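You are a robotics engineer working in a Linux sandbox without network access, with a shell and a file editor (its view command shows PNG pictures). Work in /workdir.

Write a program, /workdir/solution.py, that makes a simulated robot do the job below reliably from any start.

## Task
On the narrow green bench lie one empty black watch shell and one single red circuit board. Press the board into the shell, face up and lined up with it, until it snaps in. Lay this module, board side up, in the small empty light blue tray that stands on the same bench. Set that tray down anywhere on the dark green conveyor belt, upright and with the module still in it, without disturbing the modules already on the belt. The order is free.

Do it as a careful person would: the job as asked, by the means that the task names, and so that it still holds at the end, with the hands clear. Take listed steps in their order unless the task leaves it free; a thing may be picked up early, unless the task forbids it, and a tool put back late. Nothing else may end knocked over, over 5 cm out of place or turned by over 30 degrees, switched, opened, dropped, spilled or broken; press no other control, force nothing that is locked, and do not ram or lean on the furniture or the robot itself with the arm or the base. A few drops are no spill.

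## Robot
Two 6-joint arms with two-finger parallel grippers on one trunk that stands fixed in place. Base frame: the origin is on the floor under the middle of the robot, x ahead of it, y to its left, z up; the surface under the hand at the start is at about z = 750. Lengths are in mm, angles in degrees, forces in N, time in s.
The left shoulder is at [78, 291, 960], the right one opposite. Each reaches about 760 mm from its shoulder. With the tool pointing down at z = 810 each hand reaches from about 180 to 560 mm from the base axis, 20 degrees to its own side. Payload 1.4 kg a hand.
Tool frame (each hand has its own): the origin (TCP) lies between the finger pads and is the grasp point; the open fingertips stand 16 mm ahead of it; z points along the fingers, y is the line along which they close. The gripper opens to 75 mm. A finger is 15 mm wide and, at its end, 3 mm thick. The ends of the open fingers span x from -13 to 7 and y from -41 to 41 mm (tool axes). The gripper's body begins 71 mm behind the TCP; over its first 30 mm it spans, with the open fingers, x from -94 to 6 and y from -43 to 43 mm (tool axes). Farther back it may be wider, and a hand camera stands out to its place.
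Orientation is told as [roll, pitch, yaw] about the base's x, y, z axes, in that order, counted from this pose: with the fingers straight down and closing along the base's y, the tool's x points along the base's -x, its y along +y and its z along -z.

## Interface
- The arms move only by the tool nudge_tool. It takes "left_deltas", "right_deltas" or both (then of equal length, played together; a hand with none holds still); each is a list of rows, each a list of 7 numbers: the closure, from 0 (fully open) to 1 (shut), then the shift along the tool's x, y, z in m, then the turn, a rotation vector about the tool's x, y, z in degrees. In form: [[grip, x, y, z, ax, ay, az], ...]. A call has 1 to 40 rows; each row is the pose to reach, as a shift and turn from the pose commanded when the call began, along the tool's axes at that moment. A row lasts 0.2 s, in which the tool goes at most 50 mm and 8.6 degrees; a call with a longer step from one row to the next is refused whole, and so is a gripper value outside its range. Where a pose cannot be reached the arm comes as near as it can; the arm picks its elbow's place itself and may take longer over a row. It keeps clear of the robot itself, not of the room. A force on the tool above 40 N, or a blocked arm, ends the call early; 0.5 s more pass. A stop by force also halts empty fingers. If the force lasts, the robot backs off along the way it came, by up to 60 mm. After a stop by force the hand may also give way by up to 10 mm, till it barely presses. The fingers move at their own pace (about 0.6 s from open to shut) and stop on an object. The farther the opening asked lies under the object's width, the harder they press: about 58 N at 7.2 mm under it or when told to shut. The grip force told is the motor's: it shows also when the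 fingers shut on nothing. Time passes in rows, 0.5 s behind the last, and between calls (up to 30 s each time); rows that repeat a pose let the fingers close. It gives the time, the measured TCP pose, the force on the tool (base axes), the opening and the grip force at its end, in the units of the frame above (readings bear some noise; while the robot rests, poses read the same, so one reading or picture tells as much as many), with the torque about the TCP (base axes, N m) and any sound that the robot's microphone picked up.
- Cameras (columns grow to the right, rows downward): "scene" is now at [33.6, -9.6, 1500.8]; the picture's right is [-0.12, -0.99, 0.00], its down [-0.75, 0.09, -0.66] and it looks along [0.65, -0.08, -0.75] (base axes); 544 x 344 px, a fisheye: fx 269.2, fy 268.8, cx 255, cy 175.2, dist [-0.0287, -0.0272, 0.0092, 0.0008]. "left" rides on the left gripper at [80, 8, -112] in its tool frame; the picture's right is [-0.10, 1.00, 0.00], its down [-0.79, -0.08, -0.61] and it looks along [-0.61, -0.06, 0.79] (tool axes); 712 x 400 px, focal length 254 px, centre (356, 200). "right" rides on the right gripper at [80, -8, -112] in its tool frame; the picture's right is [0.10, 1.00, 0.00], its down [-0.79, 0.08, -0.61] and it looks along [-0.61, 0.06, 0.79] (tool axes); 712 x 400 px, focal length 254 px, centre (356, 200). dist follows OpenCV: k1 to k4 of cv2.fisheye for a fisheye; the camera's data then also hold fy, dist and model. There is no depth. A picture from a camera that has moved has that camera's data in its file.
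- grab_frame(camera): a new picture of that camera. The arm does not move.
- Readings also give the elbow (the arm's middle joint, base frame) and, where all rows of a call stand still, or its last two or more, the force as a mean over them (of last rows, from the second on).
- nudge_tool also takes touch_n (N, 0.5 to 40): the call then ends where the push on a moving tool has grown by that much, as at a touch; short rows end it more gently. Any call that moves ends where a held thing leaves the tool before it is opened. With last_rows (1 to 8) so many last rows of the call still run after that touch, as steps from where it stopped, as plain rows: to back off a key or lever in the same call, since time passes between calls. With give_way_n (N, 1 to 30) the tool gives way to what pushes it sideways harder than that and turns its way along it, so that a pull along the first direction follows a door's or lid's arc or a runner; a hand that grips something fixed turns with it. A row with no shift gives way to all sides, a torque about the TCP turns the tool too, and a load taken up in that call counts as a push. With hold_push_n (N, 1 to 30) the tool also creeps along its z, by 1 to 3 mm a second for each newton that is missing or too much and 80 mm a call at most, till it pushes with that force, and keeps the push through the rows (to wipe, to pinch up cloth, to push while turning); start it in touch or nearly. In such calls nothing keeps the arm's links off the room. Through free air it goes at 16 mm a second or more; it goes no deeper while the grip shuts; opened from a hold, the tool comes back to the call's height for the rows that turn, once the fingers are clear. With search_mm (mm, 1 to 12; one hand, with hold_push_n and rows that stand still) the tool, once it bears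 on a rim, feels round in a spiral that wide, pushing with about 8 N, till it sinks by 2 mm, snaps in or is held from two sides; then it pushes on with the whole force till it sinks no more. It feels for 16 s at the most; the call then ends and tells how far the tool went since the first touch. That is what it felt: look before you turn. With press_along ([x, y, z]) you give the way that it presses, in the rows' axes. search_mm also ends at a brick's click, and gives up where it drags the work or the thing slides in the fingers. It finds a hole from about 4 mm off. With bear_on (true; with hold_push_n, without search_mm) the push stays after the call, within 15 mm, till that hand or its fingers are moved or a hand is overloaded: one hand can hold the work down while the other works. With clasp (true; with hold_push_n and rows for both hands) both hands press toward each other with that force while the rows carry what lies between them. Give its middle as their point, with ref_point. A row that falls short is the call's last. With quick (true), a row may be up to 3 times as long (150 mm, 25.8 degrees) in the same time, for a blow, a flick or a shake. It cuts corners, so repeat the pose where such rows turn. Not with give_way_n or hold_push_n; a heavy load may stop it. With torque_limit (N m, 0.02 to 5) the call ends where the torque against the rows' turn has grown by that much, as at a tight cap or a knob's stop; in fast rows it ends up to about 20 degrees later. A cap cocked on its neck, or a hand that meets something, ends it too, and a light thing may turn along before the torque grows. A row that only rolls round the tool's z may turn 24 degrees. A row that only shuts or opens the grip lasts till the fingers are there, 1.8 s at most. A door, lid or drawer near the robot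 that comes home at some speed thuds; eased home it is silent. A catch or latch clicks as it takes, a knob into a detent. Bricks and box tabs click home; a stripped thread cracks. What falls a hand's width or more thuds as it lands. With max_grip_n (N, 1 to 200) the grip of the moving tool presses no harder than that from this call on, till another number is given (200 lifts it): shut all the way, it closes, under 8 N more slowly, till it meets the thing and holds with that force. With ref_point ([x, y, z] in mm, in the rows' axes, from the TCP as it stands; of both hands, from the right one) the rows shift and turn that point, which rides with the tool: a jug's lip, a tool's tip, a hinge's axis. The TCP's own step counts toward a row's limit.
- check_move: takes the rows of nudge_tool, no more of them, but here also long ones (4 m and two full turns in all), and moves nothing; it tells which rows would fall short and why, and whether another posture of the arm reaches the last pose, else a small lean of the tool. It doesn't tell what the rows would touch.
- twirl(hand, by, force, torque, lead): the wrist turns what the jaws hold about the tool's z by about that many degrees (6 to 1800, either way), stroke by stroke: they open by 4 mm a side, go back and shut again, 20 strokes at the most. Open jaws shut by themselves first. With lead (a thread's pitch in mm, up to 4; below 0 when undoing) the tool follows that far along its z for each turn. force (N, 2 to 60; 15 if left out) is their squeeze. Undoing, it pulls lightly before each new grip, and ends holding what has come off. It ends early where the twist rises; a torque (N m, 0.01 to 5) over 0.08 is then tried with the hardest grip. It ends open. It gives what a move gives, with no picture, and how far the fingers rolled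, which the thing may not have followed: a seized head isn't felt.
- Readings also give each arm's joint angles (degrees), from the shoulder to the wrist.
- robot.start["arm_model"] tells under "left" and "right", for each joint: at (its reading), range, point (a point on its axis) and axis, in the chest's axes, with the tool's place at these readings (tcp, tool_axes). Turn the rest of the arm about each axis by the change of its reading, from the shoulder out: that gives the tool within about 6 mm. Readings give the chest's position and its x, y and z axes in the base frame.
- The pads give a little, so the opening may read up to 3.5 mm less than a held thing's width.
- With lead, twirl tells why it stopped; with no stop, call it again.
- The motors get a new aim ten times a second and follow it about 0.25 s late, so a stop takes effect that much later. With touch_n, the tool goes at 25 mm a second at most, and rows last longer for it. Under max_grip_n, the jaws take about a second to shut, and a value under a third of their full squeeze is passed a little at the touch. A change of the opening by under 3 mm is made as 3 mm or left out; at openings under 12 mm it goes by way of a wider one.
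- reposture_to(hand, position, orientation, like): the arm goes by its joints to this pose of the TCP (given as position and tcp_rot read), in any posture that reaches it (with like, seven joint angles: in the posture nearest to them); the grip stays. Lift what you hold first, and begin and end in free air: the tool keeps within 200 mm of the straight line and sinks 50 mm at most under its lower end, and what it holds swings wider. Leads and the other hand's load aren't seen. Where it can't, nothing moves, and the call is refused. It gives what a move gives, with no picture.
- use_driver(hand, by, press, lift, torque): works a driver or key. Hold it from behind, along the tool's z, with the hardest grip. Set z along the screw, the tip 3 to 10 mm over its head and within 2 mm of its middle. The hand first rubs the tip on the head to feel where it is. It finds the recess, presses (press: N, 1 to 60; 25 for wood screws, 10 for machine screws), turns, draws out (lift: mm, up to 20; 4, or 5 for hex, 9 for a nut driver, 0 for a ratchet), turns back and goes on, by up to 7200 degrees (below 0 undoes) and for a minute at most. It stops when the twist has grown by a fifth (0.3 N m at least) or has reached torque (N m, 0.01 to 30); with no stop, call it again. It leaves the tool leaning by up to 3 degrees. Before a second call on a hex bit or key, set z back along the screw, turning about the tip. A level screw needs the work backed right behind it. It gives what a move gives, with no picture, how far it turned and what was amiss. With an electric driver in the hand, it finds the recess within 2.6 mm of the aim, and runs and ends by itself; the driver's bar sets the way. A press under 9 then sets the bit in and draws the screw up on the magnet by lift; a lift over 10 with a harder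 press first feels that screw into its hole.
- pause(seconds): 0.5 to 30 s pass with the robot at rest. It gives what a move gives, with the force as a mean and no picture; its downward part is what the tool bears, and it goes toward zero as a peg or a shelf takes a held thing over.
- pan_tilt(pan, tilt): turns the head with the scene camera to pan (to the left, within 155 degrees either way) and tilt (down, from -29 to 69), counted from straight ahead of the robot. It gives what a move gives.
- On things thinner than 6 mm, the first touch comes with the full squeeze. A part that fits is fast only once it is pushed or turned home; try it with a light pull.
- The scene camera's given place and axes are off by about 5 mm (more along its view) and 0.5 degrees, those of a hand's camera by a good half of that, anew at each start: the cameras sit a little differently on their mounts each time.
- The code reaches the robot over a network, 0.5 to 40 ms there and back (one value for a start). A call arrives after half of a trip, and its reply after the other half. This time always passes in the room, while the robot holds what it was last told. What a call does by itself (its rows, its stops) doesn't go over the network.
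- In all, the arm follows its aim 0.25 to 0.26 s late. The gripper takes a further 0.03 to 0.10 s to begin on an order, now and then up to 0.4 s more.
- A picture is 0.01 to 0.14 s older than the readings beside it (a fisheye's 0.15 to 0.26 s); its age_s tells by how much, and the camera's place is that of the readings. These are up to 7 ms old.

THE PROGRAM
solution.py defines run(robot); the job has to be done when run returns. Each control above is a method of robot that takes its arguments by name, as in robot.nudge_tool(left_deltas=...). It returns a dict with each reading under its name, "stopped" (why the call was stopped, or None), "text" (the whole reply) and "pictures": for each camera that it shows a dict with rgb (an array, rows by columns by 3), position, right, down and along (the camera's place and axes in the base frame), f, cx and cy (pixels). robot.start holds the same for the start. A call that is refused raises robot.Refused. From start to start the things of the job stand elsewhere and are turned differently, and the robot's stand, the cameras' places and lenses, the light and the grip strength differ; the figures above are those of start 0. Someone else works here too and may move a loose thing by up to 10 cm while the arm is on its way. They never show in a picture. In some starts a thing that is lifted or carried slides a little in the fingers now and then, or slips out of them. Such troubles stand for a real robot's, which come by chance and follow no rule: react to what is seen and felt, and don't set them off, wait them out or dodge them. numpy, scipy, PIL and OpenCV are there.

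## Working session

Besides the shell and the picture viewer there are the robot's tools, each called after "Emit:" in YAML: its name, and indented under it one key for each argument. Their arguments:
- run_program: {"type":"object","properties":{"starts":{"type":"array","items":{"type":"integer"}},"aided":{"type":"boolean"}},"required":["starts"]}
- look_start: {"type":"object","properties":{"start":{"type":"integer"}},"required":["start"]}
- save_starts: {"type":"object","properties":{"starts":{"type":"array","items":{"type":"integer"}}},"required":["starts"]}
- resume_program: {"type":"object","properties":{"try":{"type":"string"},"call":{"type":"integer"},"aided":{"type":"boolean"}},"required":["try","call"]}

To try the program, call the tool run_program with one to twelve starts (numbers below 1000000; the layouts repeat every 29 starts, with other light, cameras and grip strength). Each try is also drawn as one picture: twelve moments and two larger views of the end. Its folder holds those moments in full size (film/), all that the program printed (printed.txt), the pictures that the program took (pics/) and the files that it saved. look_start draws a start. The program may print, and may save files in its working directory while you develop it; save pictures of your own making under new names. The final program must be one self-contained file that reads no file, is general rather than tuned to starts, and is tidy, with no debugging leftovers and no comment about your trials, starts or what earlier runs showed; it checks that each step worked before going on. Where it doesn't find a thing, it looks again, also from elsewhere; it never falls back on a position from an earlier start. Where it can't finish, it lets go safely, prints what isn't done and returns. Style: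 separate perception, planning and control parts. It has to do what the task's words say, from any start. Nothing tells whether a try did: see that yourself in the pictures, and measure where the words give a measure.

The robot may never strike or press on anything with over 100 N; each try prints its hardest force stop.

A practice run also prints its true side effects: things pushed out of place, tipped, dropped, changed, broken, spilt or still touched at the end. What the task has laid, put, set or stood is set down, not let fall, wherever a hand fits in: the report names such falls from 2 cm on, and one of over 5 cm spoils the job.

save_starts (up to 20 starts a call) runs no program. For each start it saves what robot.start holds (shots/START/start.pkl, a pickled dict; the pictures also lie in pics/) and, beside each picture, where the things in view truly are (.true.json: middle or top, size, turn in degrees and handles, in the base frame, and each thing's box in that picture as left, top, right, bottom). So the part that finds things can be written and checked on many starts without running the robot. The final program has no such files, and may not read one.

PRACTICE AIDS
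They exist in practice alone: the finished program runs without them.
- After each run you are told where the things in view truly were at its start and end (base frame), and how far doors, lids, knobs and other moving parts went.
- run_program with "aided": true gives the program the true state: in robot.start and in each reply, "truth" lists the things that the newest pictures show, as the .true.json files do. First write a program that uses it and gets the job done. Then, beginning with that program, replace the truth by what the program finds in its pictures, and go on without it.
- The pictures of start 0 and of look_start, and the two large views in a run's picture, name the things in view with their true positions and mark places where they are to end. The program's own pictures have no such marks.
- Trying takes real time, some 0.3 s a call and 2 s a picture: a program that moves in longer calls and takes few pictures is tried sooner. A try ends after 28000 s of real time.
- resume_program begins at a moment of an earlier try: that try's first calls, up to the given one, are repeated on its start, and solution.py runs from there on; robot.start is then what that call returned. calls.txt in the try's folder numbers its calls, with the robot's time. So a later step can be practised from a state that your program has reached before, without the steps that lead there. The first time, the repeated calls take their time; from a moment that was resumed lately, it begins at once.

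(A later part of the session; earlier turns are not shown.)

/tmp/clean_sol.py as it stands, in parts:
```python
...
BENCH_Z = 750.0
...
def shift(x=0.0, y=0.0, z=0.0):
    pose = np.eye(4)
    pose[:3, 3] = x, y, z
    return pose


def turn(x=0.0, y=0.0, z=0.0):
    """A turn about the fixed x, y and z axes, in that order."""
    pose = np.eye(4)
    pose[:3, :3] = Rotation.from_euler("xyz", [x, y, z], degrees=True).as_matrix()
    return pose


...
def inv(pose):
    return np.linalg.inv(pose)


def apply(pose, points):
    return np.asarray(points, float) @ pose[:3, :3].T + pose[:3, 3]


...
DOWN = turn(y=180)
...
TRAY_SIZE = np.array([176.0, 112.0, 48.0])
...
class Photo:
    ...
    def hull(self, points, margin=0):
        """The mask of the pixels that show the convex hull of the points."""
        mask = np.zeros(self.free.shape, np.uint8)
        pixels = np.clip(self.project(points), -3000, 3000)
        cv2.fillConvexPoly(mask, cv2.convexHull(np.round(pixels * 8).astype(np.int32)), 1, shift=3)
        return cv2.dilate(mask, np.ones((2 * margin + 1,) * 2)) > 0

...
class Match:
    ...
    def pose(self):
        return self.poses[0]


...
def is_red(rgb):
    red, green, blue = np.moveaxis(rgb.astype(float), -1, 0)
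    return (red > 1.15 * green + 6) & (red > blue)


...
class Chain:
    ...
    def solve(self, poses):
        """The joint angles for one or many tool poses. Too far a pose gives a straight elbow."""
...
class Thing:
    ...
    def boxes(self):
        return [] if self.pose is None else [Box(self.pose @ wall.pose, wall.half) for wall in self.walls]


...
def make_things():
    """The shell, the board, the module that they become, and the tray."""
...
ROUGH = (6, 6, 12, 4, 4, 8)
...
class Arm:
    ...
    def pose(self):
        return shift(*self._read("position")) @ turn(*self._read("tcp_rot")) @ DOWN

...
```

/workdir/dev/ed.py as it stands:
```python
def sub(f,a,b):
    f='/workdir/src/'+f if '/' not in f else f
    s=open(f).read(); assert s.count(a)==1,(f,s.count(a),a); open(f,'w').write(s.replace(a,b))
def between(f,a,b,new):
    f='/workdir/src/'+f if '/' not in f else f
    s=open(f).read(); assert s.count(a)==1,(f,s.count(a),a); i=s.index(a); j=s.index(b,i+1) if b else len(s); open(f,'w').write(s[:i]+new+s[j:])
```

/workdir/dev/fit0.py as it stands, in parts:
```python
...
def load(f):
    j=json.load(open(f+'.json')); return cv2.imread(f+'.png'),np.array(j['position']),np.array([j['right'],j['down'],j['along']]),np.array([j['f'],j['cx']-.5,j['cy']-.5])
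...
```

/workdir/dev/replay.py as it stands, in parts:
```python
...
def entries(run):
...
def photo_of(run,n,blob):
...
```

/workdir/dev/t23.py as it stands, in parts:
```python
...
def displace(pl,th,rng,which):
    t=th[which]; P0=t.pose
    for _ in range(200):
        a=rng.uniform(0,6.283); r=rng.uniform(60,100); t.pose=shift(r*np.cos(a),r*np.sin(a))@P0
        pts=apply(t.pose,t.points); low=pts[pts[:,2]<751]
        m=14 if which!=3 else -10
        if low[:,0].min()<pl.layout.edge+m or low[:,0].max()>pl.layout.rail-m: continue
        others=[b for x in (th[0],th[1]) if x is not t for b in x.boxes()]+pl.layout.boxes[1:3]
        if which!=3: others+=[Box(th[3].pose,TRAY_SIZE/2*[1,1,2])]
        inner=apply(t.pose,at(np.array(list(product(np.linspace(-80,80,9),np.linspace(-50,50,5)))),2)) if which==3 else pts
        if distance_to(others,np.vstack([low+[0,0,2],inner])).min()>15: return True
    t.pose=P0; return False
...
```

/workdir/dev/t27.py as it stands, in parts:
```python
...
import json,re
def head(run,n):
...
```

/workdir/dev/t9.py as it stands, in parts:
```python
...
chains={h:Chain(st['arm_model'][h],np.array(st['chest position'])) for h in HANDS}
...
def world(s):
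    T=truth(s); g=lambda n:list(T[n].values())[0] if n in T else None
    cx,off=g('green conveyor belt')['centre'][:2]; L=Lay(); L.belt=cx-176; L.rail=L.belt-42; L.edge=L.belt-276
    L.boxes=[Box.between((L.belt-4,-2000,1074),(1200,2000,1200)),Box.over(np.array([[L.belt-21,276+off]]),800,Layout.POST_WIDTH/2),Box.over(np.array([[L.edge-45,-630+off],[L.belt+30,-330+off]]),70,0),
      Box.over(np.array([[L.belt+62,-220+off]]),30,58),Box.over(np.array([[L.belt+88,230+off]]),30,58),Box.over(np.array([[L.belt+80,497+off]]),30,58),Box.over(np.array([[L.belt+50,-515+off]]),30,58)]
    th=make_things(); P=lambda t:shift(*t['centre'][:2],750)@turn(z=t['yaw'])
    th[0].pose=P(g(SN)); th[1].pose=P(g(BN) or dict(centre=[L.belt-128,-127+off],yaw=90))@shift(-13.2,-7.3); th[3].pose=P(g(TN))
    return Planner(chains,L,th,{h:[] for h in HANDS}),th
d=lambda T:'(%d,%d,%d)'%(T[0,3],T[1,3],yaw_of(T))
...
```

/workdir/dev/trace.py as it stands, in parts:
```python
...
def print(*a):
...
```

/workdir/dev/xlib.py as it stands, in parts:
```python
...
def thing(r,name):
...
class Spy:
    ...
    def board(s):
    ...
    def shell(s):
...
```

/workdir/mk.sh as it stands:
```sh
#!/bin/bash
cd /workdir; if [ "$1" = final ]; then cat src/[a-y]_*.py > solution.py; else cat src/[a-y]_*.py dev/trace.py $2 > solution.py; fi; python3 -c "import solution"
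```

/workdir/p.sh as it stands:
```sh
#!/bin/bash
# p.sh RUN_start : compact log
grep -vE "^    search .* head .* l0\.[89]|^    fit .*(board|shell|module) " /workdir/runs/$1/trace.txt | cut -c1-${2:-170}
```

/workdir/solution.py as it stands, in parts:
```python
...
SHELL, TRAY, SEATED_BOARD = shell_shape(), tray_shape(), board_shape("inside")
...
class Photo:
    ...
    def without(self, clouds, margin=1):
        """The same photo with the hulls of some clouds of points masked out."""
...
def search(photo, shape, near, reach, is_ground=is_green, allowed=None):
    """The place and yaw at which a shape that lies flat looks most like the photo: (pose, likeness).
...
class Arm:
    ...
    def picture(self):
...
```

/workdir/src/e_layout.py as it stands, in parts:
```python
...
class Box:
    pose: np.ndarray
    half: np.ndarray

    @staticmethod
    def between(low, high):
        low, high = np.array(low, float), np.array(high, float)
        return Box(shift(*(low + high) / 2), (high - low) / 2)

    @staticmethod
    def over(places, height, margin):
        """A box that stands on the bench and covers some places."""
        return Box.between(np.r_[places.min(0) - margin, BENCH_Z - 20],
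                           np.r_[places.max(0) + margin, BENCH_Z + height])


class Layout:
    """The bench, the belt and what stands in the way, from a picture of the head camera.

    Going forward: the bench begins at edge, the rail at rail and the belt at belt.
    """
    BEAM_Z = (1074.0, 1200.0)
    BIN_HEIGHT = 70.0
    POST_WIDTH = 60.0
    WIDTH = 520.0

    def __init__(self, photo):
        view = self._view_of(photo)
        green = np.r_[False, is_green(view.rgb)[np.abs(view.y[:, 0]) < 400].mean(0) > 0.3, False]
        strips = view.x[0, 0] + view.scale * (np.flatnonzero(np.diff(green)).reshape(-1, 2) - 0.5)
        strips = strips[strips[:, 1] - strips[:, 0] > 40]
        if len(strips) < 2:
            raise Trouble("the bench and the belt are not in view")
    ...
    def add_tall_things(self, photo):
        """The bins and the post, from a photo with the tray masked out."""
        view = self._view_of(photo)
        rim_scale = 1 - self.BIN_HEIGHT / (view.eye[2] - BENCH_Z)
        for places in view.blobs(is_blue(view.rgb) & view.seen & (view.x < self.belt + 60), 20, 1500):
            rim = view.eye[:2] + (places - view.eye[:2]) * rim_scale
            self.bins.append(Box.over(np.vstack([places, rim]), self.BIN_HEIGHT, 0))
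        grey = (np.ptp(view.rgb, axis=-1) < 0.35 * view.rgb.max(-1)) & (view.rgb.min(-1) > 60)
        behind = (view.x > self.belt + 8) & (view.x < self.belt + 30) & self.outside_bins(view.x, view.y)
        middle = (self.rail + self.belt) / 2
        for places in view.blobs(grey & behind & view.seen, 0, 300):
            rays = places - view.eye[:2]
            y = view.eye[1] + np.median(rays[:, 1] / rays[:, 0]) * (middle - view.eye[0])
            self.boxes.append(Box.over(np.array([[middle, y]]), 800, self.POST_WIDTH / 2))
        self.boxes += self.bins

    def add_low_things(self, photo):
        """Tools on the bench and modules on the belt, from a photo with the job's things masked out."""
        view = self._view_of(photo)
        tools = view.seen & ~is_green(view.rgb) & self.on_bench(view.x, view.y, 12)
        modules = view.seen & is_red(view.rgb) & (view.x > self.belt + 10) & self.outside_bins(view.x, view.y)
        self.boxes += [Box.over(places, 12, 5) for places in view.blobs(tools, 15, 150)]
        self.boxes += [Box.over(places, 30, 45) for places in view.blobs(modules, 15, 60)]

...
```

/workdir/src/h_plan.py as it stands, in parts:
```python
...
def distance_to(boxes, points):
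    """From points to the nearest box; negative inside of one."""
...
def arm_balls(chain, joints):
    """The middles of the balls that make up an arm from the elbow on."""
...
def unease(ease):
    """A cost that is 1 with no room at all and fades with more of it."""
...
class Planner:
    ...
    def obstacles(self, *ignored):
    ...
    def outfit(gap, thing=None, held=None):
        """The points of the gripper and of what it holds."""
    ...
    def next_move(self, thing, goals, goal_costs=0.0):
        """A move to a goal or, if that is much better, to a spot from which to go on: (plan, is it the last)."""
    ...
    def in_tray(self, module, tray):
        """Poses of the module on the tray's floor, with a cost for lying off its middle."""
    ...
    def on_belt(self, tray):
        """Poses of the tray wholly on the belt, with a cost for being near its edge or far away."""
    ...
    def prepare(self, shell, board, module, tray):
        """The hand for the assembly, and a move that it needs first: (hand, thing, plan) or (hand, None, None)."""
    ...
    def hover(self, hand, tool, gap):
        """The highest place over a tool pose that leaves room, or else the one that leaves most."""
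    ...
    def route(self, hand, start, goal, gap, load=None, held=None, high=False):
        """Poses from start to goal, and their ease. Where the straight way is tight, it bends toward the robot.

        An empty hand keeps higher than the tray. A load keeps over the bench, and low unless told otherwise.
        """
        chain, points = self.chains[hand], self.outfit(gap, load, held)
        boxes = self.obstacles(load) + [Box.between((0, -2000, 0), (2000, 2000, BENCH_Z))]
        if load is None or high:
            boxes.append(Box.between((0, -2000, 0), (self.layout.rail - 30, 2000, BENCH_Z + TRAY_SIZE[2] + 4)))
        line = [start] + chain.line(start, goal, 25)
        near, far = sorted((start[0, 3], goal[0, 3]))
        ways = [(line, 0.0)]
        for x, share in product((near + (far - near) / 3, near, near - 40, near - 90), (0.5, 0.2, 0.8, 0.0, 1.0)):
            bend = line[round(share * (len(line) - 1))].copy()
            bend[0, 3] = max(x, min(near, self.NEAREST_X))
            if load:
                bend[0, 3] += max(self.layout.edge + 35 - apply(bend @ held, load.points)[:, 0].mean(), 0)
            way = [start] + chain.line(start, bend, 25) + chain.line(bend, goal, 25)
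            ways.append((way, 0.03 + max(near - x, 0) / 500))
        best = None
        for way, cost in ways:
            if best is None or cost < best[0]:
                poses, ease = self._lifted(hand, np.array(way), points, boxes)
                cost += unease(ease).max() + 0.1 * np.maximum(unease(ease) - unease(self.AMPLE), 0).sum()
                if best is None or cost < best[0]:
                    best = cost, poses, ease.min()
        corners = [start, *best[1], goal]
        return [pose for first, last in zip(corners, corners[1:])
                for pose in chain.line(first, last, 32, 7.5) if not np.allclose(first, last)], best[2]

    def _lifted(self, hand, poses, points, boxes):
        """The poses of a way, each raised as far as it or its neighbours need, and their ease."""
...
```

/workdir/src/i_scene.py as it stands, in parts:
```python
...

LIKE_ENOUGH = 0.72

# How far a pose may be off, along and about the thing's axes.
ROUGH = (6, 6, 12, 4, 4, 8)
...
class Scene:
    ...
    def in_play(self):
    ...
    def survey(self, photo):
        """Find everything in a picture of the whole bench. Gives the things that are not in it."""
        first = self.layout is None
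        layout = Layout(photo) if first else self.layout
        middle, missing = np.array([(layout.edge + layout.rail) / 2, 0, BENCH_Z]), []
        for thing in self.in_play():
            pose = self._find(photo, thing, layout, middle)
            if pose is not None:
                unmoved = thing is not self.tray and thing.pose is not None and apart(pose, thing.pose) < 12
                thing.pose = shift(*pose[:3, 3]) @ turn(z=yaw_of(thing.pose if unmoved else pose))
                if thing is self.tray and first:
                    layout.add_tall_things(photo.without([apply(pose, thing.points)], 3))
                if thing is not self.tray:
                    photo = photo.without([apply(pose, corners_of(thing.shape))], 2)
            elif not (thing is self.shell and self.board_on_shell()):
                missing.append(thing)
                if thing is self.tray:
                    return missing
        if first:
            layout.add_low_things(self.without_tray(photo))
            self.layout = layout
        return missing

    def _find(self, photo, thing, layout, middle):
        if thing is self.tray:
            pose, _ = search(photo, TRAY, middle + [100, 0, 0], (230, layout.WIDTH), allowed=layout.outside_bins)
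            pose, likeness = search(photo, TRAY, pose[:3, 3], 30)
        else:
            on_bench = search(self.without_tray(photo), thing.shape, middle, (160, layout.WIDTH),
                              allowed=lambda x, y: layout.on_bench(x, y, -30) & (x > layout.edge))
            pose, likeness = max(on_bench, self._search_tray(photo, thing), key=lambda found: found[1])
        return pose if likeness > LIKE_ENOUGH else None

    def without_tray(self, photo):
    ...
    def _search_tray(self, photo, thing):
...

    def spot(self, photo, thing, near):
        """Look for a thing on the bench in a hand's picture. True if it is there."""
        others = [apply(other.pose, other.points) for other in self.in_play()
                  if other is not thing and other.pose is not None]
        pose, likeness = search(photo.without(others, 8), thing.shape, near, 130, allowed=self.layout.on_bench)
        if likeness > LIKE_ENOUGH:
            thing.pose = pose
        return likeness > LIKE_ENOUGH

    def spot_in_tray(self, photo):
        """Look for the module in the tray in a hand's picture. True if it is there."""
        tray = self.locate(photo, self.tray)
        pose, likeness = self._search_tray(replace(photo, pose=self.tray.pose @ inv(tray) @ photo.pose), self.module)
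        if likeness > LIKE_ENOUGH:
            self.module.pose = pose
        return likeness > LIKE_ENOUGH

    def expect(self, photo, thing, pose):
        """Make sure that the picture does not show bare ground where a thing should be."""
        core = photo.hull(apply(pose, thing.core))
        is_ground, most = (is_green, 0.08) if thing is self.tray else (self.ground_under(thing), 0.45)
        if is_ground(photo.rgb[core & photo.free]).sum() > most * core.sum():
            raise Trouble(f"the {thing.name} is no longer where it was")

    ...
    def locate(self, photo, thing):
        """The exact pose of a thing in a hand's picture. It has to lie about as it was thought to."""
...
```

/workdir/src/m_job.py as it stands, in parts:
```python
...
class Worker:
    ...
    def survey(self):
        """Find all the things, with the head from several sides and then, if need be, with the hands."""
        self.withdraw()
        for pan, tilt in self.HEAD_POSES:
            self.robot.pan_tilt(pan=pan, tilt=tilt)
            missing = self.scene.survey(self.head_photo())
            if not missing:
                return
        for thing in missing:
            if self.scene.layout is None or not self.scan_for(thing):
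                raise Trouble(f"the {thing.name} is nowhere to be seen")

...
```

```bash
cd /workdir/dev; export OMP_NUM_THREADS=1; cat > /tmp/e.py <<'E'
exec(open('/workdir/dev/ed.py').read())
sub('e_layout.py','''    POST_WIDTH = 60.0
''','')
sub('e_layout.py','''            self.boxes.append(Box.over(np.array([[middle, y]]), 800, self.POST_WIDTH / 2))
''','''            self.boxes += self.post_at(middle, y)
''')
sub('e_layout.py','''    def add_low_things(''','''    @staticmethod
    def post_at(x, y):
        """The post, with more room round its upper part: no camera watches the wrist that passes there."""
        return [Box.between((x - half, y - half, low), (x + half, y + half, 1550))
                for half, low in ((22, BENCH_Z), (31, 930))]

    def add_low_things(''')
sub('/workdir/dev/t9.py','Box.over(np.array([[L.belt-21,276+off]]),800,Layout.POST_WIDTH/2)','*Layout.post_at(L.belt-21,276+off)')
sub('/workdir/dev/t23.py','pl.layout.boxes[1:3]','pl.layout.boxes[1:4]')
E
python3 /tmp/e.py; python3 t23.py 0 1 > /tmp/b0.txt & sleep 3; python3 t23.py 1 1 > /tmp/b1.txt; wait; for k in 0 1; do paste <(cut -d'|' -f1,2 /tmp/a$k.txt | cut -c1-24) <(cut -d'|' -f1 /tmp/b$k.txt) | awk '{if ($1!=$(NF-3) || $3!=$(NF-1)) print}'; done
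```

```text
0.25 60 14 34 | 8 mvNone	0.25 60 13 36 
0.22 44 11 36 | 17 mvNon	0.53 44 8 36 
0.26 65 13 60 | 18 mvNon	0.28 65 13 60 
0.40 21 9 36 | 1 mv3 s(2	0.40 23 8 36 
0.24 95 13 36 | 4 mv3 s(	0.28 95 12 68 
0.27 84 14 34 | 8 mv0 s(	0.27 84 13 36 
0.48 55 7 48 | 10 mv3 s(	0.47 35 7 48 
0.48 47 14 34 | 16 mv3 s	0.48 40 13 34 
0.25 61 11 36 | 17 mv0 s	0.53 61 8 36 
0.26 65 13 60 | 18 mv1 s	0.28 65 13 60 
```

```bash
cd /workdir/dev; export OMP_NUM_THREADS=1; cat > t28.py <<'E'
from t23 import *
def park(h):
    s=1 if h=='left' else -1; return shift(200,460*s,960)@turn(z=30*s)@DOWN
def rr(pl,h,a,b,gap):
    P,e=pl.route(h,a,b,gap); P=np.array([a]+P); B=arm_balls(pl.chains[h],pl.chains[h].solve(P))
    return '%3.0f/b%2.0f/p%2.0f'%(e,distance_to(pl.layout.boxes[:1],B).min()-35,distance_to(pl.layout.boxes[1:2],B).min()-35)
k=int(sys.argv[1]); rng=np.random.default_rng(k)
for s in range(29):
    pl,th=world(s); shell,board,module,tray=th
    if k and not displace(pl,th,rng,3): continue
    module.pose=shift(pl.layout.edge+70,tray.pose[1,3]-170,750); shell.pose=board.pose=None; o=f'{s} t{d(tray.pose)} e{pl.layout.edge:.0f}'
    for _ in range(3):
        p,last=pl.next_move(module,*pl.in_tray(module,tray)); module.pose=p.goal
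        if last: break
    o+=' out '+p.hand[0]+rr(pl,p.hand,shift(z=26)@p.goal@p.grasp,park(p.hand),29); module.pose=None
    p,last=pl.next_move(tray,*pl.on_belt(tray))
    o+=' in '+p.hand[0]+rr(pl,p.hand,park(p.hand),pl.hover(p.hand,tray.pose@p.grasp,34),34); tray.pose=p.goal
    o+=' home '+rr(pl,p.hand,shift(z=26)@p.goal@p.grasp,park(p.hand),34)+' c%.2f'%p.cost
    print(o,flush=True)
E
python3 t28.py 0 > /tmp/c0.txt & sleep 3; python3 t28.py 2 > /tmp/c1.txt; wait; cat /tmp/c0.txt /tmp/c1.txt
```

```text
0 t(294,184,165) e214 out l  4/b63/p13 in l 14/b65/p30 home  10/b14/p49 c0.17
1 t(341,160,-172) e264 out l 14/b64/p26 in l 11/b12/p65 home   6/b 6/p65 c0.55
2 t(381,60,-100) e264 out r 13/b65/p65 in l 15/b65/p65 home   7/b20/p65 c0.38
3 t(400,25,144) e264 out r 13/b47/p65 in r 15/b48/p65 home   9/b 9/p65 c0.17
4 t(359,113,43) e263 out l 15/b63/p37 in l 14/b65/p57 home   9/b13/p32 c0.20
5 t(321,50,99) e214 out r 15/b65/p65 in l 15/b65/p42 home  10/b14/p49 c0.14
6 t(336,160,99) e214 out l  7/b65/p16 in l 15/b65/p35 home  10/b14/p54 c0.24
7 t(309,-18,102) e214 out r 15/b65/p65 in r 15/b29/p65 home  10/b13/p65 c0.33
8 t(410,177,-109) e264 out l 15/b65/p42 in l 15/b65/p33 home  10/b13/p33 c0.20
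9 t(370,152,65) e264 out l 15/b65/p56 in l 15/b65/p65 home  10/b13/p35 c0.35
10 t(377,95,154) e264 out r  9/b65/p65 in r 15/b53/p65 home  10/b14/p65 c0.25
11 t(397,188,-40) e264 out l  9/b42/p20 in r 15/b60/p65 home  10/b14/p65 c0.32
12 t(300,101,-80) e214 out l 15/b65/p32 in l 13/b63/p30 home   5/b 9/p22 c0.43
13 t(439,213,100) e264 out l  3/b39/p16 in l 14/b65/p60 home  10/b13/p33 c0.29
14 t(371,214,69) e263 out l 15/b65/p59 in l 15/b65/p65 home   9/b13/p32 c0.19
15 t(415,105,162) e263 out l 12/b22/p32 in l 15/b65/p65 home   8/b 9/p65 c0.37
16 t(409,246,63) e263 out l 15/b65/p31 in l 15/b65/p65 home   9/b13/p32 c0.63
17 t(344,224,15) e264 out l  3/b65/p15 in l  1/b65/p65 home   8/b 9/p65 c0.53
18 t(297,176,77) e214 out l 11/b65/p42 in l 12/b65/p51 home   5/b10/p30 c0.28
19 t(419,184,98) e264 out l 15/b48/p36 in l 15/b65/p65 home  10/b17/p65 c0.22
20 t(336,157,104) e214 out l 11/b65/p21 in l 15/b65/p45 home  10/b14/p49 c0.13
21 t(346,104,-76) e264 out l 15/b65/p56 in r 12/b65/p65 home   9/b10/p65 c0.39
22 t(373,301,78) e263 out l 15/b65/p45 in l 15/b65/p65 home  11/b13/p56 c0.16
23 t(341,37,83) e263 out r  9/b65/p65 in l 15/b65/p65 home   7/b20/p65 c0.38
24 t(431,156,-91) e263 out l 11/b47/p23 in l 15/b65/p52 home   9/b13/p32 c0.23
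25 t(386,74,-154) e264 out l 15/b44/p31 in l  8/b52/p21 home  10/b13/p33 c0.17
26 t(382,251,50) e263 out l 13/b65/p59 in l 15/b65/p65 home   9/b13/p32 c0.19
27 t(347,170,-22) e214 out l -3/b40/p39 in r 15/b65/p65 home  10/b15/p65 c0.16
28 t(346,194,96) e214 out l  5/b64/p19 in l 15/b65/p33 home  10/b14/p54 c0.25
0 t(318,125,165) e214 out l  4/b50/p14 in r 15/b47/p65 home   9/b 9/p65 c0.21
1 t(364,217,-172) e264 out l  0/b55/p14 in l  6/b65/p65 home   8/b 9/p65 c0.40
2 t(367,145,-100) e264 out l 15/b65/p54 in l 15/b65/p65 home  10/b13/p33 c0.19
3 t(359,113,144) e264 out r  9/b65/p65 in r 15/b65/p65 home   9/b 9/p65 c0.19
4 t(387,204,43) e263 out l 14/b65/p65 in l 14/b65/p37 home   9/b13/p32 c0.28
5 t(370,86,99) e214 out l 12/b52/p22 in l 15/b65/p35 home  10/b14/p49 c0.12
6 t(312,85,99) e214 out l 14/b65/p23 in l 14/b65/p47 home  10/b14/p54 c0.35
7 t(383,-73,102) e214 out r 15/b39/p65 in r 15/b65/p65 home  10/b10/p65 c0.07
8 t(353,214,-109) e264 out l 15/b65/p64 in l 14/b65/p65 home  10/b13/p33 c0.20
9 t(401,211,65) e264 out l 15/b65/p33 in l 15/b65/p65 home  10/b13/p35 c0.36
10 t(393,35,154) e264 out r  9/b55/p65 in r 15/b44/p65 home  10/b14/p65 c0.24
11 t(381,122,-40) e264 out l 15/b50/p34 in r 15/b65/p65 home  10/b14/p65 c0.25
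12 t(347,137,-80) e214 out l  9/b63/p20 in l 15/b65/p43 home  10/b14/p49 c0.13
13 t(348,232,100) e264 out l 15/b65/p45 in l 10/b29/p62 home  10/b13/p33 c0.29
14 t(350,153,69) e263 out l 15/b65/p65 in l 15/b65/p65 home   9/b13/p32 c0.18
15 t(390,187,162) e263 out l -1/b40/p56 in l 15/b65/p65 home   8/b 9/p65 c0.40
16 t(401,151,63) e263 out l 15/b65/p54 in l 15/b65/p26 home   9/b13/p32 c0.23
17 t(402,209,15) e264 out l -2/b44/p 9 in l 15/b65/p65 home   8/b 9/p65 c0.39
18 t(318,89,77) e214 out l 15/b65/p27 in l 12/b65/p65 home   5/b10/p30 c0.34
19 t(402,261,98) e264 out l 11/b54/p22 in l 15/b65/p65 home  11/b13/p63 c0.16
20 t(364,230,104) e214 out l -4/b46/p 8 in l 15/b65/p30 home  10/b14/p49 c0.15
21 t(384,187,-76) e264 out l 10/b65/p20 in l 15/b65/p65 home   5/b20/p65 c0.54
22 t(330,222,78) e263 out l 15/b65/p53 in l 13/b65/p35 home  11/b13/p56 c0.16
23 t(335,97,83) e263 out l 15/b65/p65 in l 15/b65/p65 home   7/b20/p65 c0.38
24 t(354,190,-91) e263 out l 15/b65/p52 in l 15/b65/p65 home   9/b13/p32 c0.23
25 t(393,136,-154) e264 out l  7/b40/p19 in l 15/b65/p65 home   8/b 9/p65 c0.38
26 t(400,346,50) e263 out l 13/b62/p30 in l 15/b65/p65 home   9/b13/p32 c0.22
27 t(333,245,-22) e214 out l 12/b52/p65 in r  9/b65/p65 home  10/b15/p65 c0.36
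28 t(336,282,96) e214 out l 15/b65/p65 in l 15/b65/p50 home  10/b14/p54 c0.28
```

```bash
cd /workdir/dev; export OMP_NUM_THREADS=1; cat > /tmp/e.py <<'E'
exec(open('/workdir/dev/ed.py').read())
sub('h_plan.py','''        for x, share in product((near + (far - near) / 3, near, near - 40, near - 90), (0.5, 0.2, 0.8, 0.0, 1.0)):''',
'''        for x, share in product([*np.linspace(far, near, 6)[1:], near - 40, near - 90], (0.5, 0.2, 0.8, 0.0, 1.0)):''')
E
python3 /tmp/e.py; time (python3 t28.py 0 > /tmp/d0.txt & sleep 3; python3 t28.py 2 > /tmp/d1.txt; wait); cat /tmp/d0.txt /tmp/d1.txt | awk '{split($0,a,"out [lr] *"); if (a[2]+0<10) print}'
```

```text
0 t(294,184,165) e214 out l  6/b63/p18 in l 14/b65/p27 home  10/b15/p26 c0.17
6 t(336,160,99) e214 out l  7/b65/p16 in l 15/b65/p28 home  10/b16/p27 c0.24
10 t(377,95,154) e264 out r  9/b65/p65 in r 15/b53/p65 home  10/b11/p65 c0.25
17 t(344,224,15) e264 out l  8/b65/p20 in l 11/b65/p65 home   9/b 9/p31 c0.53
23 t(341,37,83) e263 out r  9/b65/p65 in l 15/b65/p63 home   7/b20/p64 c0.38
27 t(347,170,-22) e214 out l  3/b40/p24 in r 15/b37/p65 home  10/b15/p65 c0.16
28 t(346,194,96) e214 out l  6/b64/p27 in l 15/b62/p26 home  10/b16/p27 c0.25
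0 t(318,125,165) e214 out l  5/b50/p15 in r 15/b42/p65 home  10/b10/p65 c0.21
1 t(364,217,-172) e264 out l  6/b55/p21 in l 15/b65/p65 home   9/b 9/p31 c0.40
3 t(359,113,144) e264 out r  9/b65/p65 in r 15/b65/p65 home   9/b 9/p65 c0.19
10 t(393,35,154) e264 out r  9/b55/p65 in r 15/b44/p65 home  10/b11/p65 c0.24
17 t(402,209,15) e264 out l  2/b44/p18 in l 15/b65/p65 home   9/b 9/p31 c0.39
20 t(364,230,104) e214 out l  7/b46/p19 in l 15/b65/p30 home  10/b15/p26 c0.15
real	2m47.403s
user	5m27.043s
sys	0m2.031s
```

```bash
cd /workdir/dev; export OMP_NUM_THREADS=1; cat > /tmp/e.py <<'E'
exec(open('/workdir/dev/ed.py').read())
between('h_plan.py','    def route(self','    def _lifted','''    def route(self, hand, start, goal, gap, load=None, held=None, high=False):
        """Poses from start to goal, and their ease. Where the straight way is tight, it bends toward the robot.

        An empty hand keeps higher than the tray. A load keeps over the bench, and low unless told otherwise.
        """
        chain, points = self.chains[hand], self.outfit(gap, load, held)
        boxes = self.obstacles(load) + [Box.between((0, -2000, 0), (2000, 2000, BENCH_Z))]
        if load is None or high:
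            boxes.append(Box.between((0, -2000, 0), (self.layout.rail - 30, 2000, BENCH_Z + TRAY_SIZE[2] + 4)))
        line = [start] + chain.line(start, goal, 25)
        ways = [(line, 0.0)] + [([start] + chain.line(start, bend, 25) + chain.line(bend, goal, 25), cost)
                                for bend, cost in self._bends(line, load, held)]
        best = None
        for way, cost in ways:
            if best is None or cost < best[0]:
                poses, ease = self._lifted(hand, np.array(way), points, boxes)
                cost += unease(ease).max() + 0.1 * np.maximum(unease(ease) - unease(self.AMPLE), 0).sum()
                if best is None or cost < best[0]:
                    best = cost, poses, ease.min()
        corners = [start, *best[1], goal]
        return [pose for first, last in zip(corners, corners[1:])
                for pose in chain.line(first, last, 32, 7.5) if not np.allclose(first, last)], best[2]

    def _bends(self, line, load, held):
        """Poses off a straight line by way of which the hand might go, each with a cost."""
        near, far = sorted((line[0][0, 3], line[-1][0, 3]))
        top = max(line[0][2, 3], line[-1][2, 3])
        for x, share in product([*np.linspace(far, near, 5)[1:], near - 40, near - 90], (0.5, 0.2, 0.8, 0.0, 1.0)):
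            bend, cost = line[round(share * (len(line) - 1))].copy(), 0.03 + max(near - x, 0) / 500
            bend[0, 3] = max(x, min(near, self.NEAREST_X))
            if load:
                bend[0, 3] += max(self.layout.edge + 35 - apply(bend @ held, load.points)[:, 0].mean(), 0)
            elif top - bend[2, 3] > 60:
                yield shift(z=top - bend[2, 3]) @ bend, cost
            yield bend, cost

''')
E
python3 /tmp/e.py; time (python3 t28.py 0 > /tmp/d0.txt & sleep 3; python3 t28.py 2 > /tmp/d1.txt; wait); cat /tmp/d0.txt /tmp/d1.txt
```

```text
0 t(294,184,165) e214 out l 13/b63/p29 in l 14/b65/p27 home  10/b15/p40 c0.17
1 t(341,160,-172) e264 out l 15/b64/p29 in l 12/b12/p41 home   6/b 6/p59 c0.55
2 t(381,60,-100) e264 out r 13/b65/p65 in l 15/b65/p65 home   7/b20/p39 c0.38
3 t(400,25,144) e264 out r 13/b47/p65 in r 15/b48/p65 home   9/b 9/p65 c0.17
4 t(359,113,43) e263 out l 15/b63/p37 in l 14/b65/p57 home  10/b12/p32 c0.20
5 t(321,50,99) e214 out r 15/b39/p65 in l 15/b65/p27 home  10/b15/p40 c0.14
6 t(336,160,99) e214 out l 13/b65/p38 in l 15/b65/p34 home  10/b16/p44 c0.24
7 t(309,-18,102) e214 out r 15/b49/p65 in r 15/b29/p65 home  10/b13/p65 c0.33
8 t(410,177,-109) e264 out l 15/b65/p42 in l 15/b65/p33 home  10/b12/p33 c0.20
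9 t(370,152,65) e264 out l 15/b65/p43 in l 15/b65/p65 home  10/b14/p35 c0.35
10 t(377,95,154) e264 out r  9/b65/p65 in r 15/b53/p65 home  10/b12/p65 c0.25
11 t(397,188,-40) e264 out l 15/b42/p38 in r 15/b60/p65 home  10/b12/p65 c0.32
12 t(300,101,-80) e214 out l 15/b65/p31 in l 13/b63/p30 home   9/b 9/p26 c0.43
13 t(439,213,100) e264 out l 15/b39/p52 in l 14/b65/p60 home  10/b12/p33 c0.29
14 t(371,214,69) e263 out l 15/b65/p59 in l 15/b65/p65 home  10/b12/p32 c0.19
15 t(415,105,162) e263 out l 15/b22/p43 in l 15/b65/p55 home   9/b 9/p39 c0.37
16 t(409,246,63) e263 out l 15/b65/p31 in l 15/b65/p65 home  10/b12/p32 c0.63
17 t(344,224,15) e264 out l  8/b65/p20 in l 15/b65/p65 home   9/b 9/p40 c0.53
18 t(297,176,77) e214 out l 15/b63/p27 in l 12/b65/p38 home   7/b10/p18 c0.28
19 t(419,184,98) e264 out l 15/b48/p36 in l 15/b65/p65 home  10/b17/p62 c0.22
20 t(336,157,104) e214 out l 14/b53/p25 in l 15/b65/p29 home  10/b15/p40 c0.13
21 t(346,104,-76) e264 out l 15/b65/p44 in r 15/b65/p65 home   9/b10/p65 c0.39
22 t(373,301,78) e263 out l 15/b65/p45 in l 15/b65/p65 home  11/b13/p35 c0.16
23 t(341,37,83) e263 out r  9/b65/p65 in l 15/b65/p65 home   7/b20/p38 c0.38
24 t(431,156,-91) e263 out l 15/b47/p31 in l 15/b65/p52 home  10/b12/p32 c0.23
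25 t(386,74,-154) e264 out l 15/b44/p31 in l 13/b52/p36 home  10/b12/p33 c0.17
26 t(382,251,50) e263 out l 13/b65/p59 in l 15/b65/p65 home  10/b12/p32 c0.19
27 t(347,170,-22) e214 out l 12/b31/p36 in r 15/b44/p65 home  10/b15/p65 c0.16
28 t(346,194,96) e214 out l 14/b63/p45 in l 15/b65/p32 home  10/b16/p44 c0.25
0 t(318,125,165) e214 out l 13/b50/p38 in r 15/b43/p65 home  10/b10/p65 c0.21
1 t(364,217,-172) e264 out l  9/b55/p21 in l 15/b65/p65 home   9/b 9/p40 c0.40
2 t(367,145,-100) e264 out l 15/b65/p38 in l 15/b65/p65 home  10/b12/p33 c0.19
3 t(359,113,144) e264 out r  9/b65/p65 in r 15/b65/p65 home   9/b 9/p65 c0.19
4 t(387,204,43) e263 out l 14/b65/p65 in l 14/b65/p37 home  10/b12/p32 c0.28
5 t(370,86,99) e214 out l 13/b52/p51 in l 15/b65/p35 home  10/b15/p40 c0.12
6 t(312,85,99) e214 out l 15/b65/p27 in l 15/b65/p35 home  10/b16/p44 c0.35
7 t(383,-73,102) e214 out r 15/b39/p65 in r 15/b65/p65 home  10/b10/p65 c0.07
8 t(353,214,-109) e264 out l 15/b65/p52 in l 14/b65/p65 home  10/b12/p33 c0.20
9 t(401,211,65) e264 out l 15/b65/p33 in l 15/b65/p65 home  10/b14/p35 c0.36
10 t(393,35,154) e264 out r  9/b55/p65 in r 15/b44/p65 home  10/b12/p65 c0.24
11 t(381,122,-40) e264 out l 15/b50/p34 in r 15/b65/p65 home  10/b12/p65 c0.25
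12 t(347,137,-80) e214 out l 13/b63/p52 in l 15/b65/p43 home  10/b15/p40 c0.13
13 t(348,232,100) e264 out l 15/b65/p36 in l 10/b29/p33 home  10/b12/p33 c0.29
14 t(350,153,69) e263 out l 15/b65/p55 in l 15/b65/p65 home  10/b12/p32 c0.18
15 t(390,187,162) e263 out l 13/b40/p30 in l 15/b65/p65 home   9/b 9/p39 c0.40
16 t(401,151,63) e263 out l 15/b65/p54 in l 15/b65/p26 home  10/b12/p32 c0.23
17 t(402,209,15) e264 out l  2/b44/p18 in l 15/b65/p65 home   9/b 9/p40 c0.39
18 t(318,89,77) e214 out l 15/b65/p24 in l 12/b65/p65 home   7/b10/p18 c0.34
19 t(402,261,98) e264 out l 15/b54/p27 in l 15/b65/p65 home  11/b13/p37 c0.16
20 t(364,230,104) e214 out l 14/b42/p33 in l 15/b65/p30 home  10/b15/p40 c0.15
21 t(384,187,-76) e264 out l 15/b65/p33 in l 15/b65/p65 home   5/b20/p65 c0.54
22 t(330,222,78) e263 out l 15/b65/p53 in l 13/b65/p65 home  11/b13/p35 c0.16
23 t(335,97,83) e263 out l 15/b65/p39 in l 15/b65/p65 home   7/b20/p38 c0.38
24 t(354,190,-91) e263 out l 15/b65/p39 in l 15/b65/p65 home  10/b12/p32 c0.23
25 t(393,136,-154) e264 out l 14/b40/p39 in l 15/b65/p65 home   9/b 9/p40 c0.38
26 t(400,346,50) e263 out l 15/b62/p27 in l 15/b65/p65 home  10/b12/p32 c0.22
27 t(333,245,-22) e214 out l 13/b52/p44 in r  9/b52/p65 home  10/b15/p65 c0.36
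28 t(336,282,96) e214 out l 15/b65/p65 in l 15/b64/p40 home  10/b16/p44 c0.28
real	2m50.872s
user	5m31.750s
sys	0m1.992s
```

```bash
cd /workdir; ./p.sh 029_start202 170 | grep -vE "^      off|push" | awk '/lay_in_tray/{p=1} p' | head -50; grep -h "held thing left" runs/0*/trace.txt | grep '!!' | cut -c1-100; grep -h "route" runs/029*/trace.txt | awk '{print $NF}' | sort | uniq -c | tr '\n' ' '
```

```text
>> 140 t152 lay_in_tray left (336.5,221.2,754.0 t0.0,0.0 y-80.0) c0.18 
>> 140 t152 pick module left  
    mount [1.73 0.1  4.51]
Trouble: the tray is no longer where it was
>> 152 t170 recover  
>> 152 t170 survey 
    search 156 head module (314.8,145.0,754.0 t0.0,0.0 y80.0) l0.52
>> 156 t177 lay_in_tray left (307.1,144.3,754.0 t0.0,0.0 y100.0) c0.28 
>> 156 t177 pick module left  
    search 161 hand module (315.8,-86.9,750.0 t0.0,0.0 y20.0) l0.88
    shut 169 16.0
   !! 173 nudge_tool ['stopped in row 1 (left hand): the held thing left the tool; the commanded pose is now the measured one']
Trouble: stopped in row 1 (left hand): the held thing left the tool; the commanded pose is now the measured one
>> 173 t200 recover  
    not holding 0.6
>> 176 t203 survey 
    search 180 head module (314.8,145.0,754.0 t0.0,0.0 y80.0) l0.51
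    route left (298.0,142.1,792.9 t-0.9,2.1 y108.2) 20 e14
>> 180 t212 lay_in_tray left (290.3,175.0,754.0 t0.0,0.0 y-80.0) c0.33 
>> 180 t212 pick module left  
    search 185 hand module (311.8,-78.9,750.0 t0.0,0.0 y20.0) l0.94
    shut 193 16.2
    slide 199 (302.0,140.9,750.0 t0.0,0.0 y-87.0) 0.92
    fit 199 tray (302.3,140.1,748.3 t0.3,1.6 y-90.2) moved [ 0.8  0.3 -1.7 -0.3 -1.5 -3.2]
    fit 202 tray (302.7,140.1,747.8 t0.3,1.5 y-90.4) moved [-0.   0.4 -0.5 -0.   0.  -0.2]
>> 202 t242 set_down  
    touch True 10.5 [0.8, 0.5, 4.2]
>> 213 t254 survey 
    search 217 head module (478.5,237.6,750.0 t0.0,0.0 y0.0) l0.60
    route left (532.0,9.1,811.0 t10.8,-19.9 y-104.8) 38 e13
>> 217 t261 carry tray left (583.7,0.0,746.0 t0.0,0.0 y80.0) c0.31 
>> 217 t261 pick tray left  
    route left (351.3,160.0,825.0 t-17.0,15.0 y95.2) 25 e10
    slide 222 (300.8,144.0,750.0 t0.0,0.0 y-87.0) 0.87
    fit 222 tray (294.7,143.2,747.9 t4.6,3.8 y-89.2) moved [ 0.4 -6.1 -2.1 -4.7 -3.7 -2.4]
    fit 225 tray (292.7,142.6,744.8 t5.9,4.9 y-88.5) moved [ 0.4 -1.7 -3.3 -1.3 -1.   0.6]
    fit 227 tray (295.6,144.7,745.3 t5.9,5.0 y-87.7) moved [-1.9  2.8  1.   0.  -0.1  0.8]
    shut 228 4.8
    fit 230 tray (295.1,144.1,762.8 t8.1,5.9 y-87.3) moved [-0.  -2.1  2.5 -2.6 -0.6  0.3]
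    route left (535.8,11.4,806.1 t8.3,-20.1 y-105.2) 39 e12
    fit 234 tray (579.6,3.2,760.8 t1.2,0.1 y79.5) moved [-0.5 -0.3 -0.2  0.2  1.1 -0.6]
>> 234 t289 set_down  
    touch True 2.8 [-0.9, 0.9, 2.4]
>> 242 t296 survey 
    route left (200.0,460.0,960.0 t0.0,0.0 y-150.0) 26 e5
    search 246 head module (478.5,237.6,750.0 t0.0,0.0 y0.0) l0.60
Done: the tray stands on the belt with the module in it.
calls 246 t 304.2 cpu 55
   !! 61 nudge_tool ['stopped in row 6 (right hand): the held thing left the tool; the commanded pos
   !! 135 nudge_tool ['stopped in row 7 (left hand): the held thing left the tool; the commanded pos
   !! 133 nudge_tool ['stopped in row 4 (left hand): the held thing left the tool; the commanded pos
   !! 27 nudge_tool ['stopped in row 5 (right hand): the held thing left the tool; the commanded pos
   !! 27 nudge_tool ['stopped in row 6 (right hand): the held thing left the tool; the commanded pos
   !! 200 nudge_tool ['stopped in row 6 (left hand): the held thing left the tool; the commanded pos
   !! 154 nudge_tool ['stopped in row 3 (left hand): the held thing left the tool; the commanded pos
   !! 186 nudge_tool ['stopped in row 3 (left hand): the held thing left the tool; the commanded pos
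   !! 98 nudge_tool ['stopped in row 3 (left hand): the held thing left the tool; the commanded pose
   !! 173 nudge_tool ['stopped in row 1 (left hand): the held thing left the tool; the commanded pos
      2 e-1       7 e10       9 e11      11 e12       7 e13       3 e14       1 e2       2 e4       4 e5       3 e6       1 e7       4 e8      11 e9 
```

```bash
cd /workdir/dev; export OMP_NUM_THREADS=1; cat > t29.py <<'E'
from t23 import *
for s in range(int(sys.argv[1]),29,2):
    pl,th=world(s); shell,board,module,tray=th
    for k in range(5):
        hand,t,p=pl.prepare(*th)
        if t is None: break
        t.pose=p.goal
    module.pose=shell.pose; shell.pose=board.pose=None
    for _ in range(3):
        p,last=pl.next_move(module,*pl.in_tray(module,tray))
        if last: break
        module.pose=p.goal
    P,e=pl.route(p.hand,shift(z=20)@module.pose@p.grasp,shift(z=58)@p.goal@p.grasp,16,module,inv(p.grasp))
    print(s,[int((q@inv(p.grasp))[2,3]-750) for q in P],flush=True)
E
python3 t29.py 0 > /tmp/d0.txt & sleep 3; python3 t29.py 1 > /tmp/d1.txt; wait; cat /tmp/d0.txt /tmp/d1.txt | sort -n | tr -d ','; cat h2.py
```

```text
0 [24 29 33 48 67 71 70 69 62]
1 [28 47 67 67 67 67 67 62]
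2 [28 47 66 71 70 70 69 60 62]
3 [21 23 25 27 28 30 32 34 36 38 44 60 61 69 65 67 69 71 67 69 59 62]
4 [48 68 69 70 65 72 66 62]
5 [23 26 32 49 67 70 68 65 69 72 62 62]
6 [21 23 25 27 32 48 64 72 68 70 66 68 70 66 69 71 67 63 59 62]
7 [21 22 23 24 40 55 70 71 66 68 69 70 71 66 68 69 70 66 67 68 69 71 66 67 69 70 71 73 74 69 65 60 62]
8 [21 23 24 26 27 29 30 32 36 51 67 69 70 66 68 70 65 67 69 71 66 62 58 60 62]
9 [21 22 24 25 27 29 32 48 63 71 66 68 70 71 67 68 70 66 68 69 65 61 56 58 60 62]
10 [22 24 27 29 32 34 41 57 65 68 70 67 69 66 68 59 62]
11 [24 28 32 36 50 69 67 71 69 62]
12 [28 47 66 71 70 70 69 60 62]
13 [21 23 25 27 29 31 33 36 48 64 66 68 70 66 68 71 73 69 59 62]
14 [21 23 24 26 27 29 30 32 34 37 53 69 70 66 68 69 71 67 69 71 66 62 58 60 62]
15 [24 31 49 68 67 65 70 69 62]
16 [22 25 27 32 48 65 67 70 67 69 66 69 65 56 59 62]
17 [24 28 32 36 50 69 67 71 69 62]
18 [21 23 24 26 28 29 31 33 36 52 68 70 71 67 69 71 67 68 70 60 56 58 60 62]
19 [32 50 68 66 70 69 67 71 74 71 62]
20 [22 33 50 67 70 67 70 67 70 67 70 67 58 62]
21 [22 24 26 36 52 68 70 67 69 71 67 70 66 68 70 73 63 59 62]
22 [21 23 25 26 28 30 31 33 35 37 38 44 60 68 70 72 68 70 72 68 58 60 62]
23 [23 27 31 35 51 66 70 68 72 62 62]
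24 [21 23 25 27 29 30 32 44 60 68 70 66 68 70 66 67 69 71 73 69 71 62]
25 [23 34 52 69 67 70 68 65 69 66 64 62]
26 [21 22 24 25 27 28 30 31 34 50 65 67 69 70 66 67 69 71 66 68 70 71 73 69 64 60 62]
27 [25 30 45 64 70 69 68 62]
28 [21 23 25 27 29 31 36 52 68 70 66 68 70 66 69 71 67 63 59 62]

_FAULTS=[('tray',0.55),('module',1.0),('tray',0.9),('module',0.6),('board',1.0),('rim',0)]
_done=[0]; _follow=Arm.follow; _creep=Arm.creep; _travel=Worker.travel; _on=[0]
def _fault():
    return _FAULTS[_TABLE.get(tuple(np.round(_R.start['right_position']).astype(int)),0)]
def _drop(arm,w):
    arm.grip(w.load.opening); arm.grip(0); _done[0]=1; arm.command,arm.in_step=arm.pose,False
    raise Trouble('INJECTED drop %s'%(_fault(),))
def _f(arm,poses):
    w=_W[0]; name,share=_fault()
    if _on[0] and not _done[0] and w.load and w.load.name==name and len(poses)>2:
        _follow(arm,poses[:max(int(share*len(poses)),1)]); _drop(arm,w)
    _follow(arm,poses)
def _t(w,*a,**k):
    _on[0]=1
    try: _travel(w,*a,**k)
    finally: _on[0]=0
def _c(arm,*a):
    if not _done[0] and _fault()[0]=='rim': _drop(arm,_W[0])
    _creep(arm,*a)
Arm.follow=_f; Worker.travel=_t; Arm.creep=_c
_TABLE={(310, -122, 955): 0, (303, -141, 990): 1, (239, -490, 1003): 2, (306, -133, 955): 3, (303, -252, 954): 4, (341, -197, 954): 5}
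```

```bash
cd /workdir/dev; export OMP_NUM_THREADS=1; cat > t30.py <<'E'
from t27 import *
core=make_things()[2].core
H=[];A=[]
for run in sorted(glob.glob('/workdir/runs/02[3-9]_*')):
    run=run.split('/')[-1]
    if run[:3] in('026','027'): continue
    tr=open(f'/workdir/runs/{run}/trace.txt').read()
    for n,x,y,z,yaw,l in re.findall(r'search (\d+) head module \(([-\d.]+),([-\d.]+),([-\d.]+) t\S+ y([-\d.]+)\) l([\d.]+)',tr):
        if float(l)>0.72:
            ph=head(run,int(n)); m=ph.hull(apply(shift(float(x),float(y),float(z))@turn(z=float(yaw)),core)); H.append((round(is_red(ph.rgb[m]).mean(),2),run,n,z,l))
    for n,name,blob,prior,res,doubt in entries(run):
        if name=='module' and doubt==ROUGH:
            ph=photo_of(run,n,blob); m=ph.hull(apply(res,core))&ph.free; A.append((round(is_red(ph.rgb[m]).mean(),2),run,n,int(m.sum())))
print(len(H),*sorted(H)[:14],sep='\n'); print(len(A),*sorted(A)[:10],sep='\n')
E
python3 t30.py
```

```text
103
(np.float64(0.0), '024_start104', '137', '750.0', '0.73')
(np.float64(0.0), '024_start104', '330', '750.0', '0.73')
(np.float64(0.0), '024_start104', '341', '750.0', '0.74')
(np.float64(0.0), '028_start5', '692', '754.0', '0.86')
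(np.float64(0.0), '028_start5', '721', '754.0', '0.77')
(np.float64(0.39), '024_start109', '223', '754.0', '0.86')
(np.float64(0.44), '028_start9', '275', '754.0', '0.90')
(np.float64(0.55), '028_start2', '204', '754.0', '0.91')
(np.float64(0.58), '023_start22', '178', '754.0', '0.87')
(np.float64(0.58), '029_start200', '145', '754.0', '0.90')
(np.float64(0.61), '025_start10', '185', '754.0', '0.84')
(np.float64(0.63), '024_start103', '197', '754.0', '0.90')
(np.float64(0.65), '029_start211', '151', '754.0', '0.91')
(np.float64(0.68), '024_start111', '180', '754.0', '0.92')
108
(np.float64(0.0), '028_start5', 501, 1046)
(np.float64(0.0), '028_start5', 662, 682)
(np.float64(0.6), '028_start2', 140, 595)
(np.float64(0.66), '029_start206', 108, 985)
(np.float64(0.67), '025_start104', 89, 1159)
(np.float64(0.68), '025_start104', 111, 1140)
(np.float64(0.68), '028_start3', 115, 1123)
(np.float64(0.69), '024_start104', 94, 1164)
(np.float64(0.69), '028_start2', 115, 1299)
(np.float64(0.69), '029_start205', 95, 1531)
```

```bash
cd /workdir; export OMP_NUM_THREADS=1; cat > /tmp/e.py <<'E'
exec(open('/workdir/dev/ed.py').read())
f='i_scene.py'
sub(f,'''LIKE_ENOUGH = 0.72

''','')
sub(f,'''        if thing is self.tray:
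            pose, _ = search(photo, TRAY, middle''','''        if thing is self.tray:
            pose, _ = search(photo, TRAY, middle''')
sub(f,'''        return pose if likeness > LIKE_ENOUGH else None
''','''        return pose if self._recognised(photo, thing, pose, likeness) else None

    def _recognised(self, photo, thing, pose, likeness):
        """Whether a search has found the thing. The module counts only with its red side up."""
        core = photo.rgb[photo.hull(apply(pose, thing.core))]
        return likeness > 0.72 and (thing is not self.module or is_red(core).sum() > 0.12 * len(core))
''')
between(f,'    def spot(self','    def expect(','''    def spot(self, photo, thing, near):
        """Look for a thing on the bench in a hand's picture. True if it is there."""
        others = [apply(other.pose, other.points) for other in self.in_play()
                  if other is not thing and other.pose is not None]
        found = search(photo.without(others, 8), thing.shape, near, 130, allowed=self.layout.on_bench)
        return self._take_note(photo, thing, *found)

    def spot_in_tray(self, photo):
        """Look for the module in the tray in a hand's picture. True if it is there."""
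        photo = replace(photo, pose=self.tray.pose @ inv(self.locate(photo, self.tray)) @ photo.pose)
        return self._take_note(photo, self.module, *self._search_tray(photo, self.module))

    def _take_note(self, photo, thing, pose, likeness):
        recognised = self._recognised(photo, thing, pose, likeness)
        if recognised:
            thing.pose = pose
        return recognised

''')
sub('m_job.py','is nowhere to be seen")','is nowhere to be seen the right way up")')
E
python3 /tmp/e.py; ./mk.sh final; awk 'length>118{print FILENAME": "FNR": "length}' src/*.py; python3 -m pyflakes solution.py 2>&1 | head -3; python3 - <<'E'
import ast,re,collections
s=open('/workdir/solution.py').read(); t=ast.parse(s)
names=set()
for n in ast.walk(t):
    if isinstance(n,(ast.FunctionDef,ast.ClassDef)): names.add(n.name)
    if isinstance(n,ast.Name) and isinstance(n.ctx,ast.Store): names.add(n.id)
    if isinstance(n,ast.Attribute) and isinstance(n.ctx,ast.Store): names.add(n.attr)
    if isinstance(n,ast.alias): names.add(n.asname or n.name)
    if isinstance(n,ast.arg): names.add(n.arg)
c=collections.Counter(re.findall(r'\w+',s))
print([n for n in names if c[n]<2])
for f in ast.walk(t):
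    if isinstance(f,ast.FunctionDef):
        loads={n.id for n in ast.walk(f) if isinstance(n,ast.Name) and isinstance(n.ctx,ast.Load)}
        st={n.id for n in ast.walk(f) if isinstance(n,ast.Name) and isinstance(n.ctx,ast.Store)}|{a.arg for a in f.args.args}
        u=st-loads-{'_','self'}
        if u: print(f.name,u)
print([ (f.name) for f in ast.walk(t) if isinstance(f,(ast.FunctionDef,ast.ClassDef)) and not ast.get_docstring(f) and f.end_lineno-f.lineno>8])
E
wc solution.py
```

```text
src/e_layout.py: 51: 121
src/h_plan.py: 217: 119
src/m_job.py: 68: 121
python3.13: No module named pyflakes
['__post_init__', 'tilt_of']
['Box', '__init__', '__init__', 'pick', 'lay_in_tray', 'assemble', 'step', 'work']
 1893 10698 92171 solution.py
```

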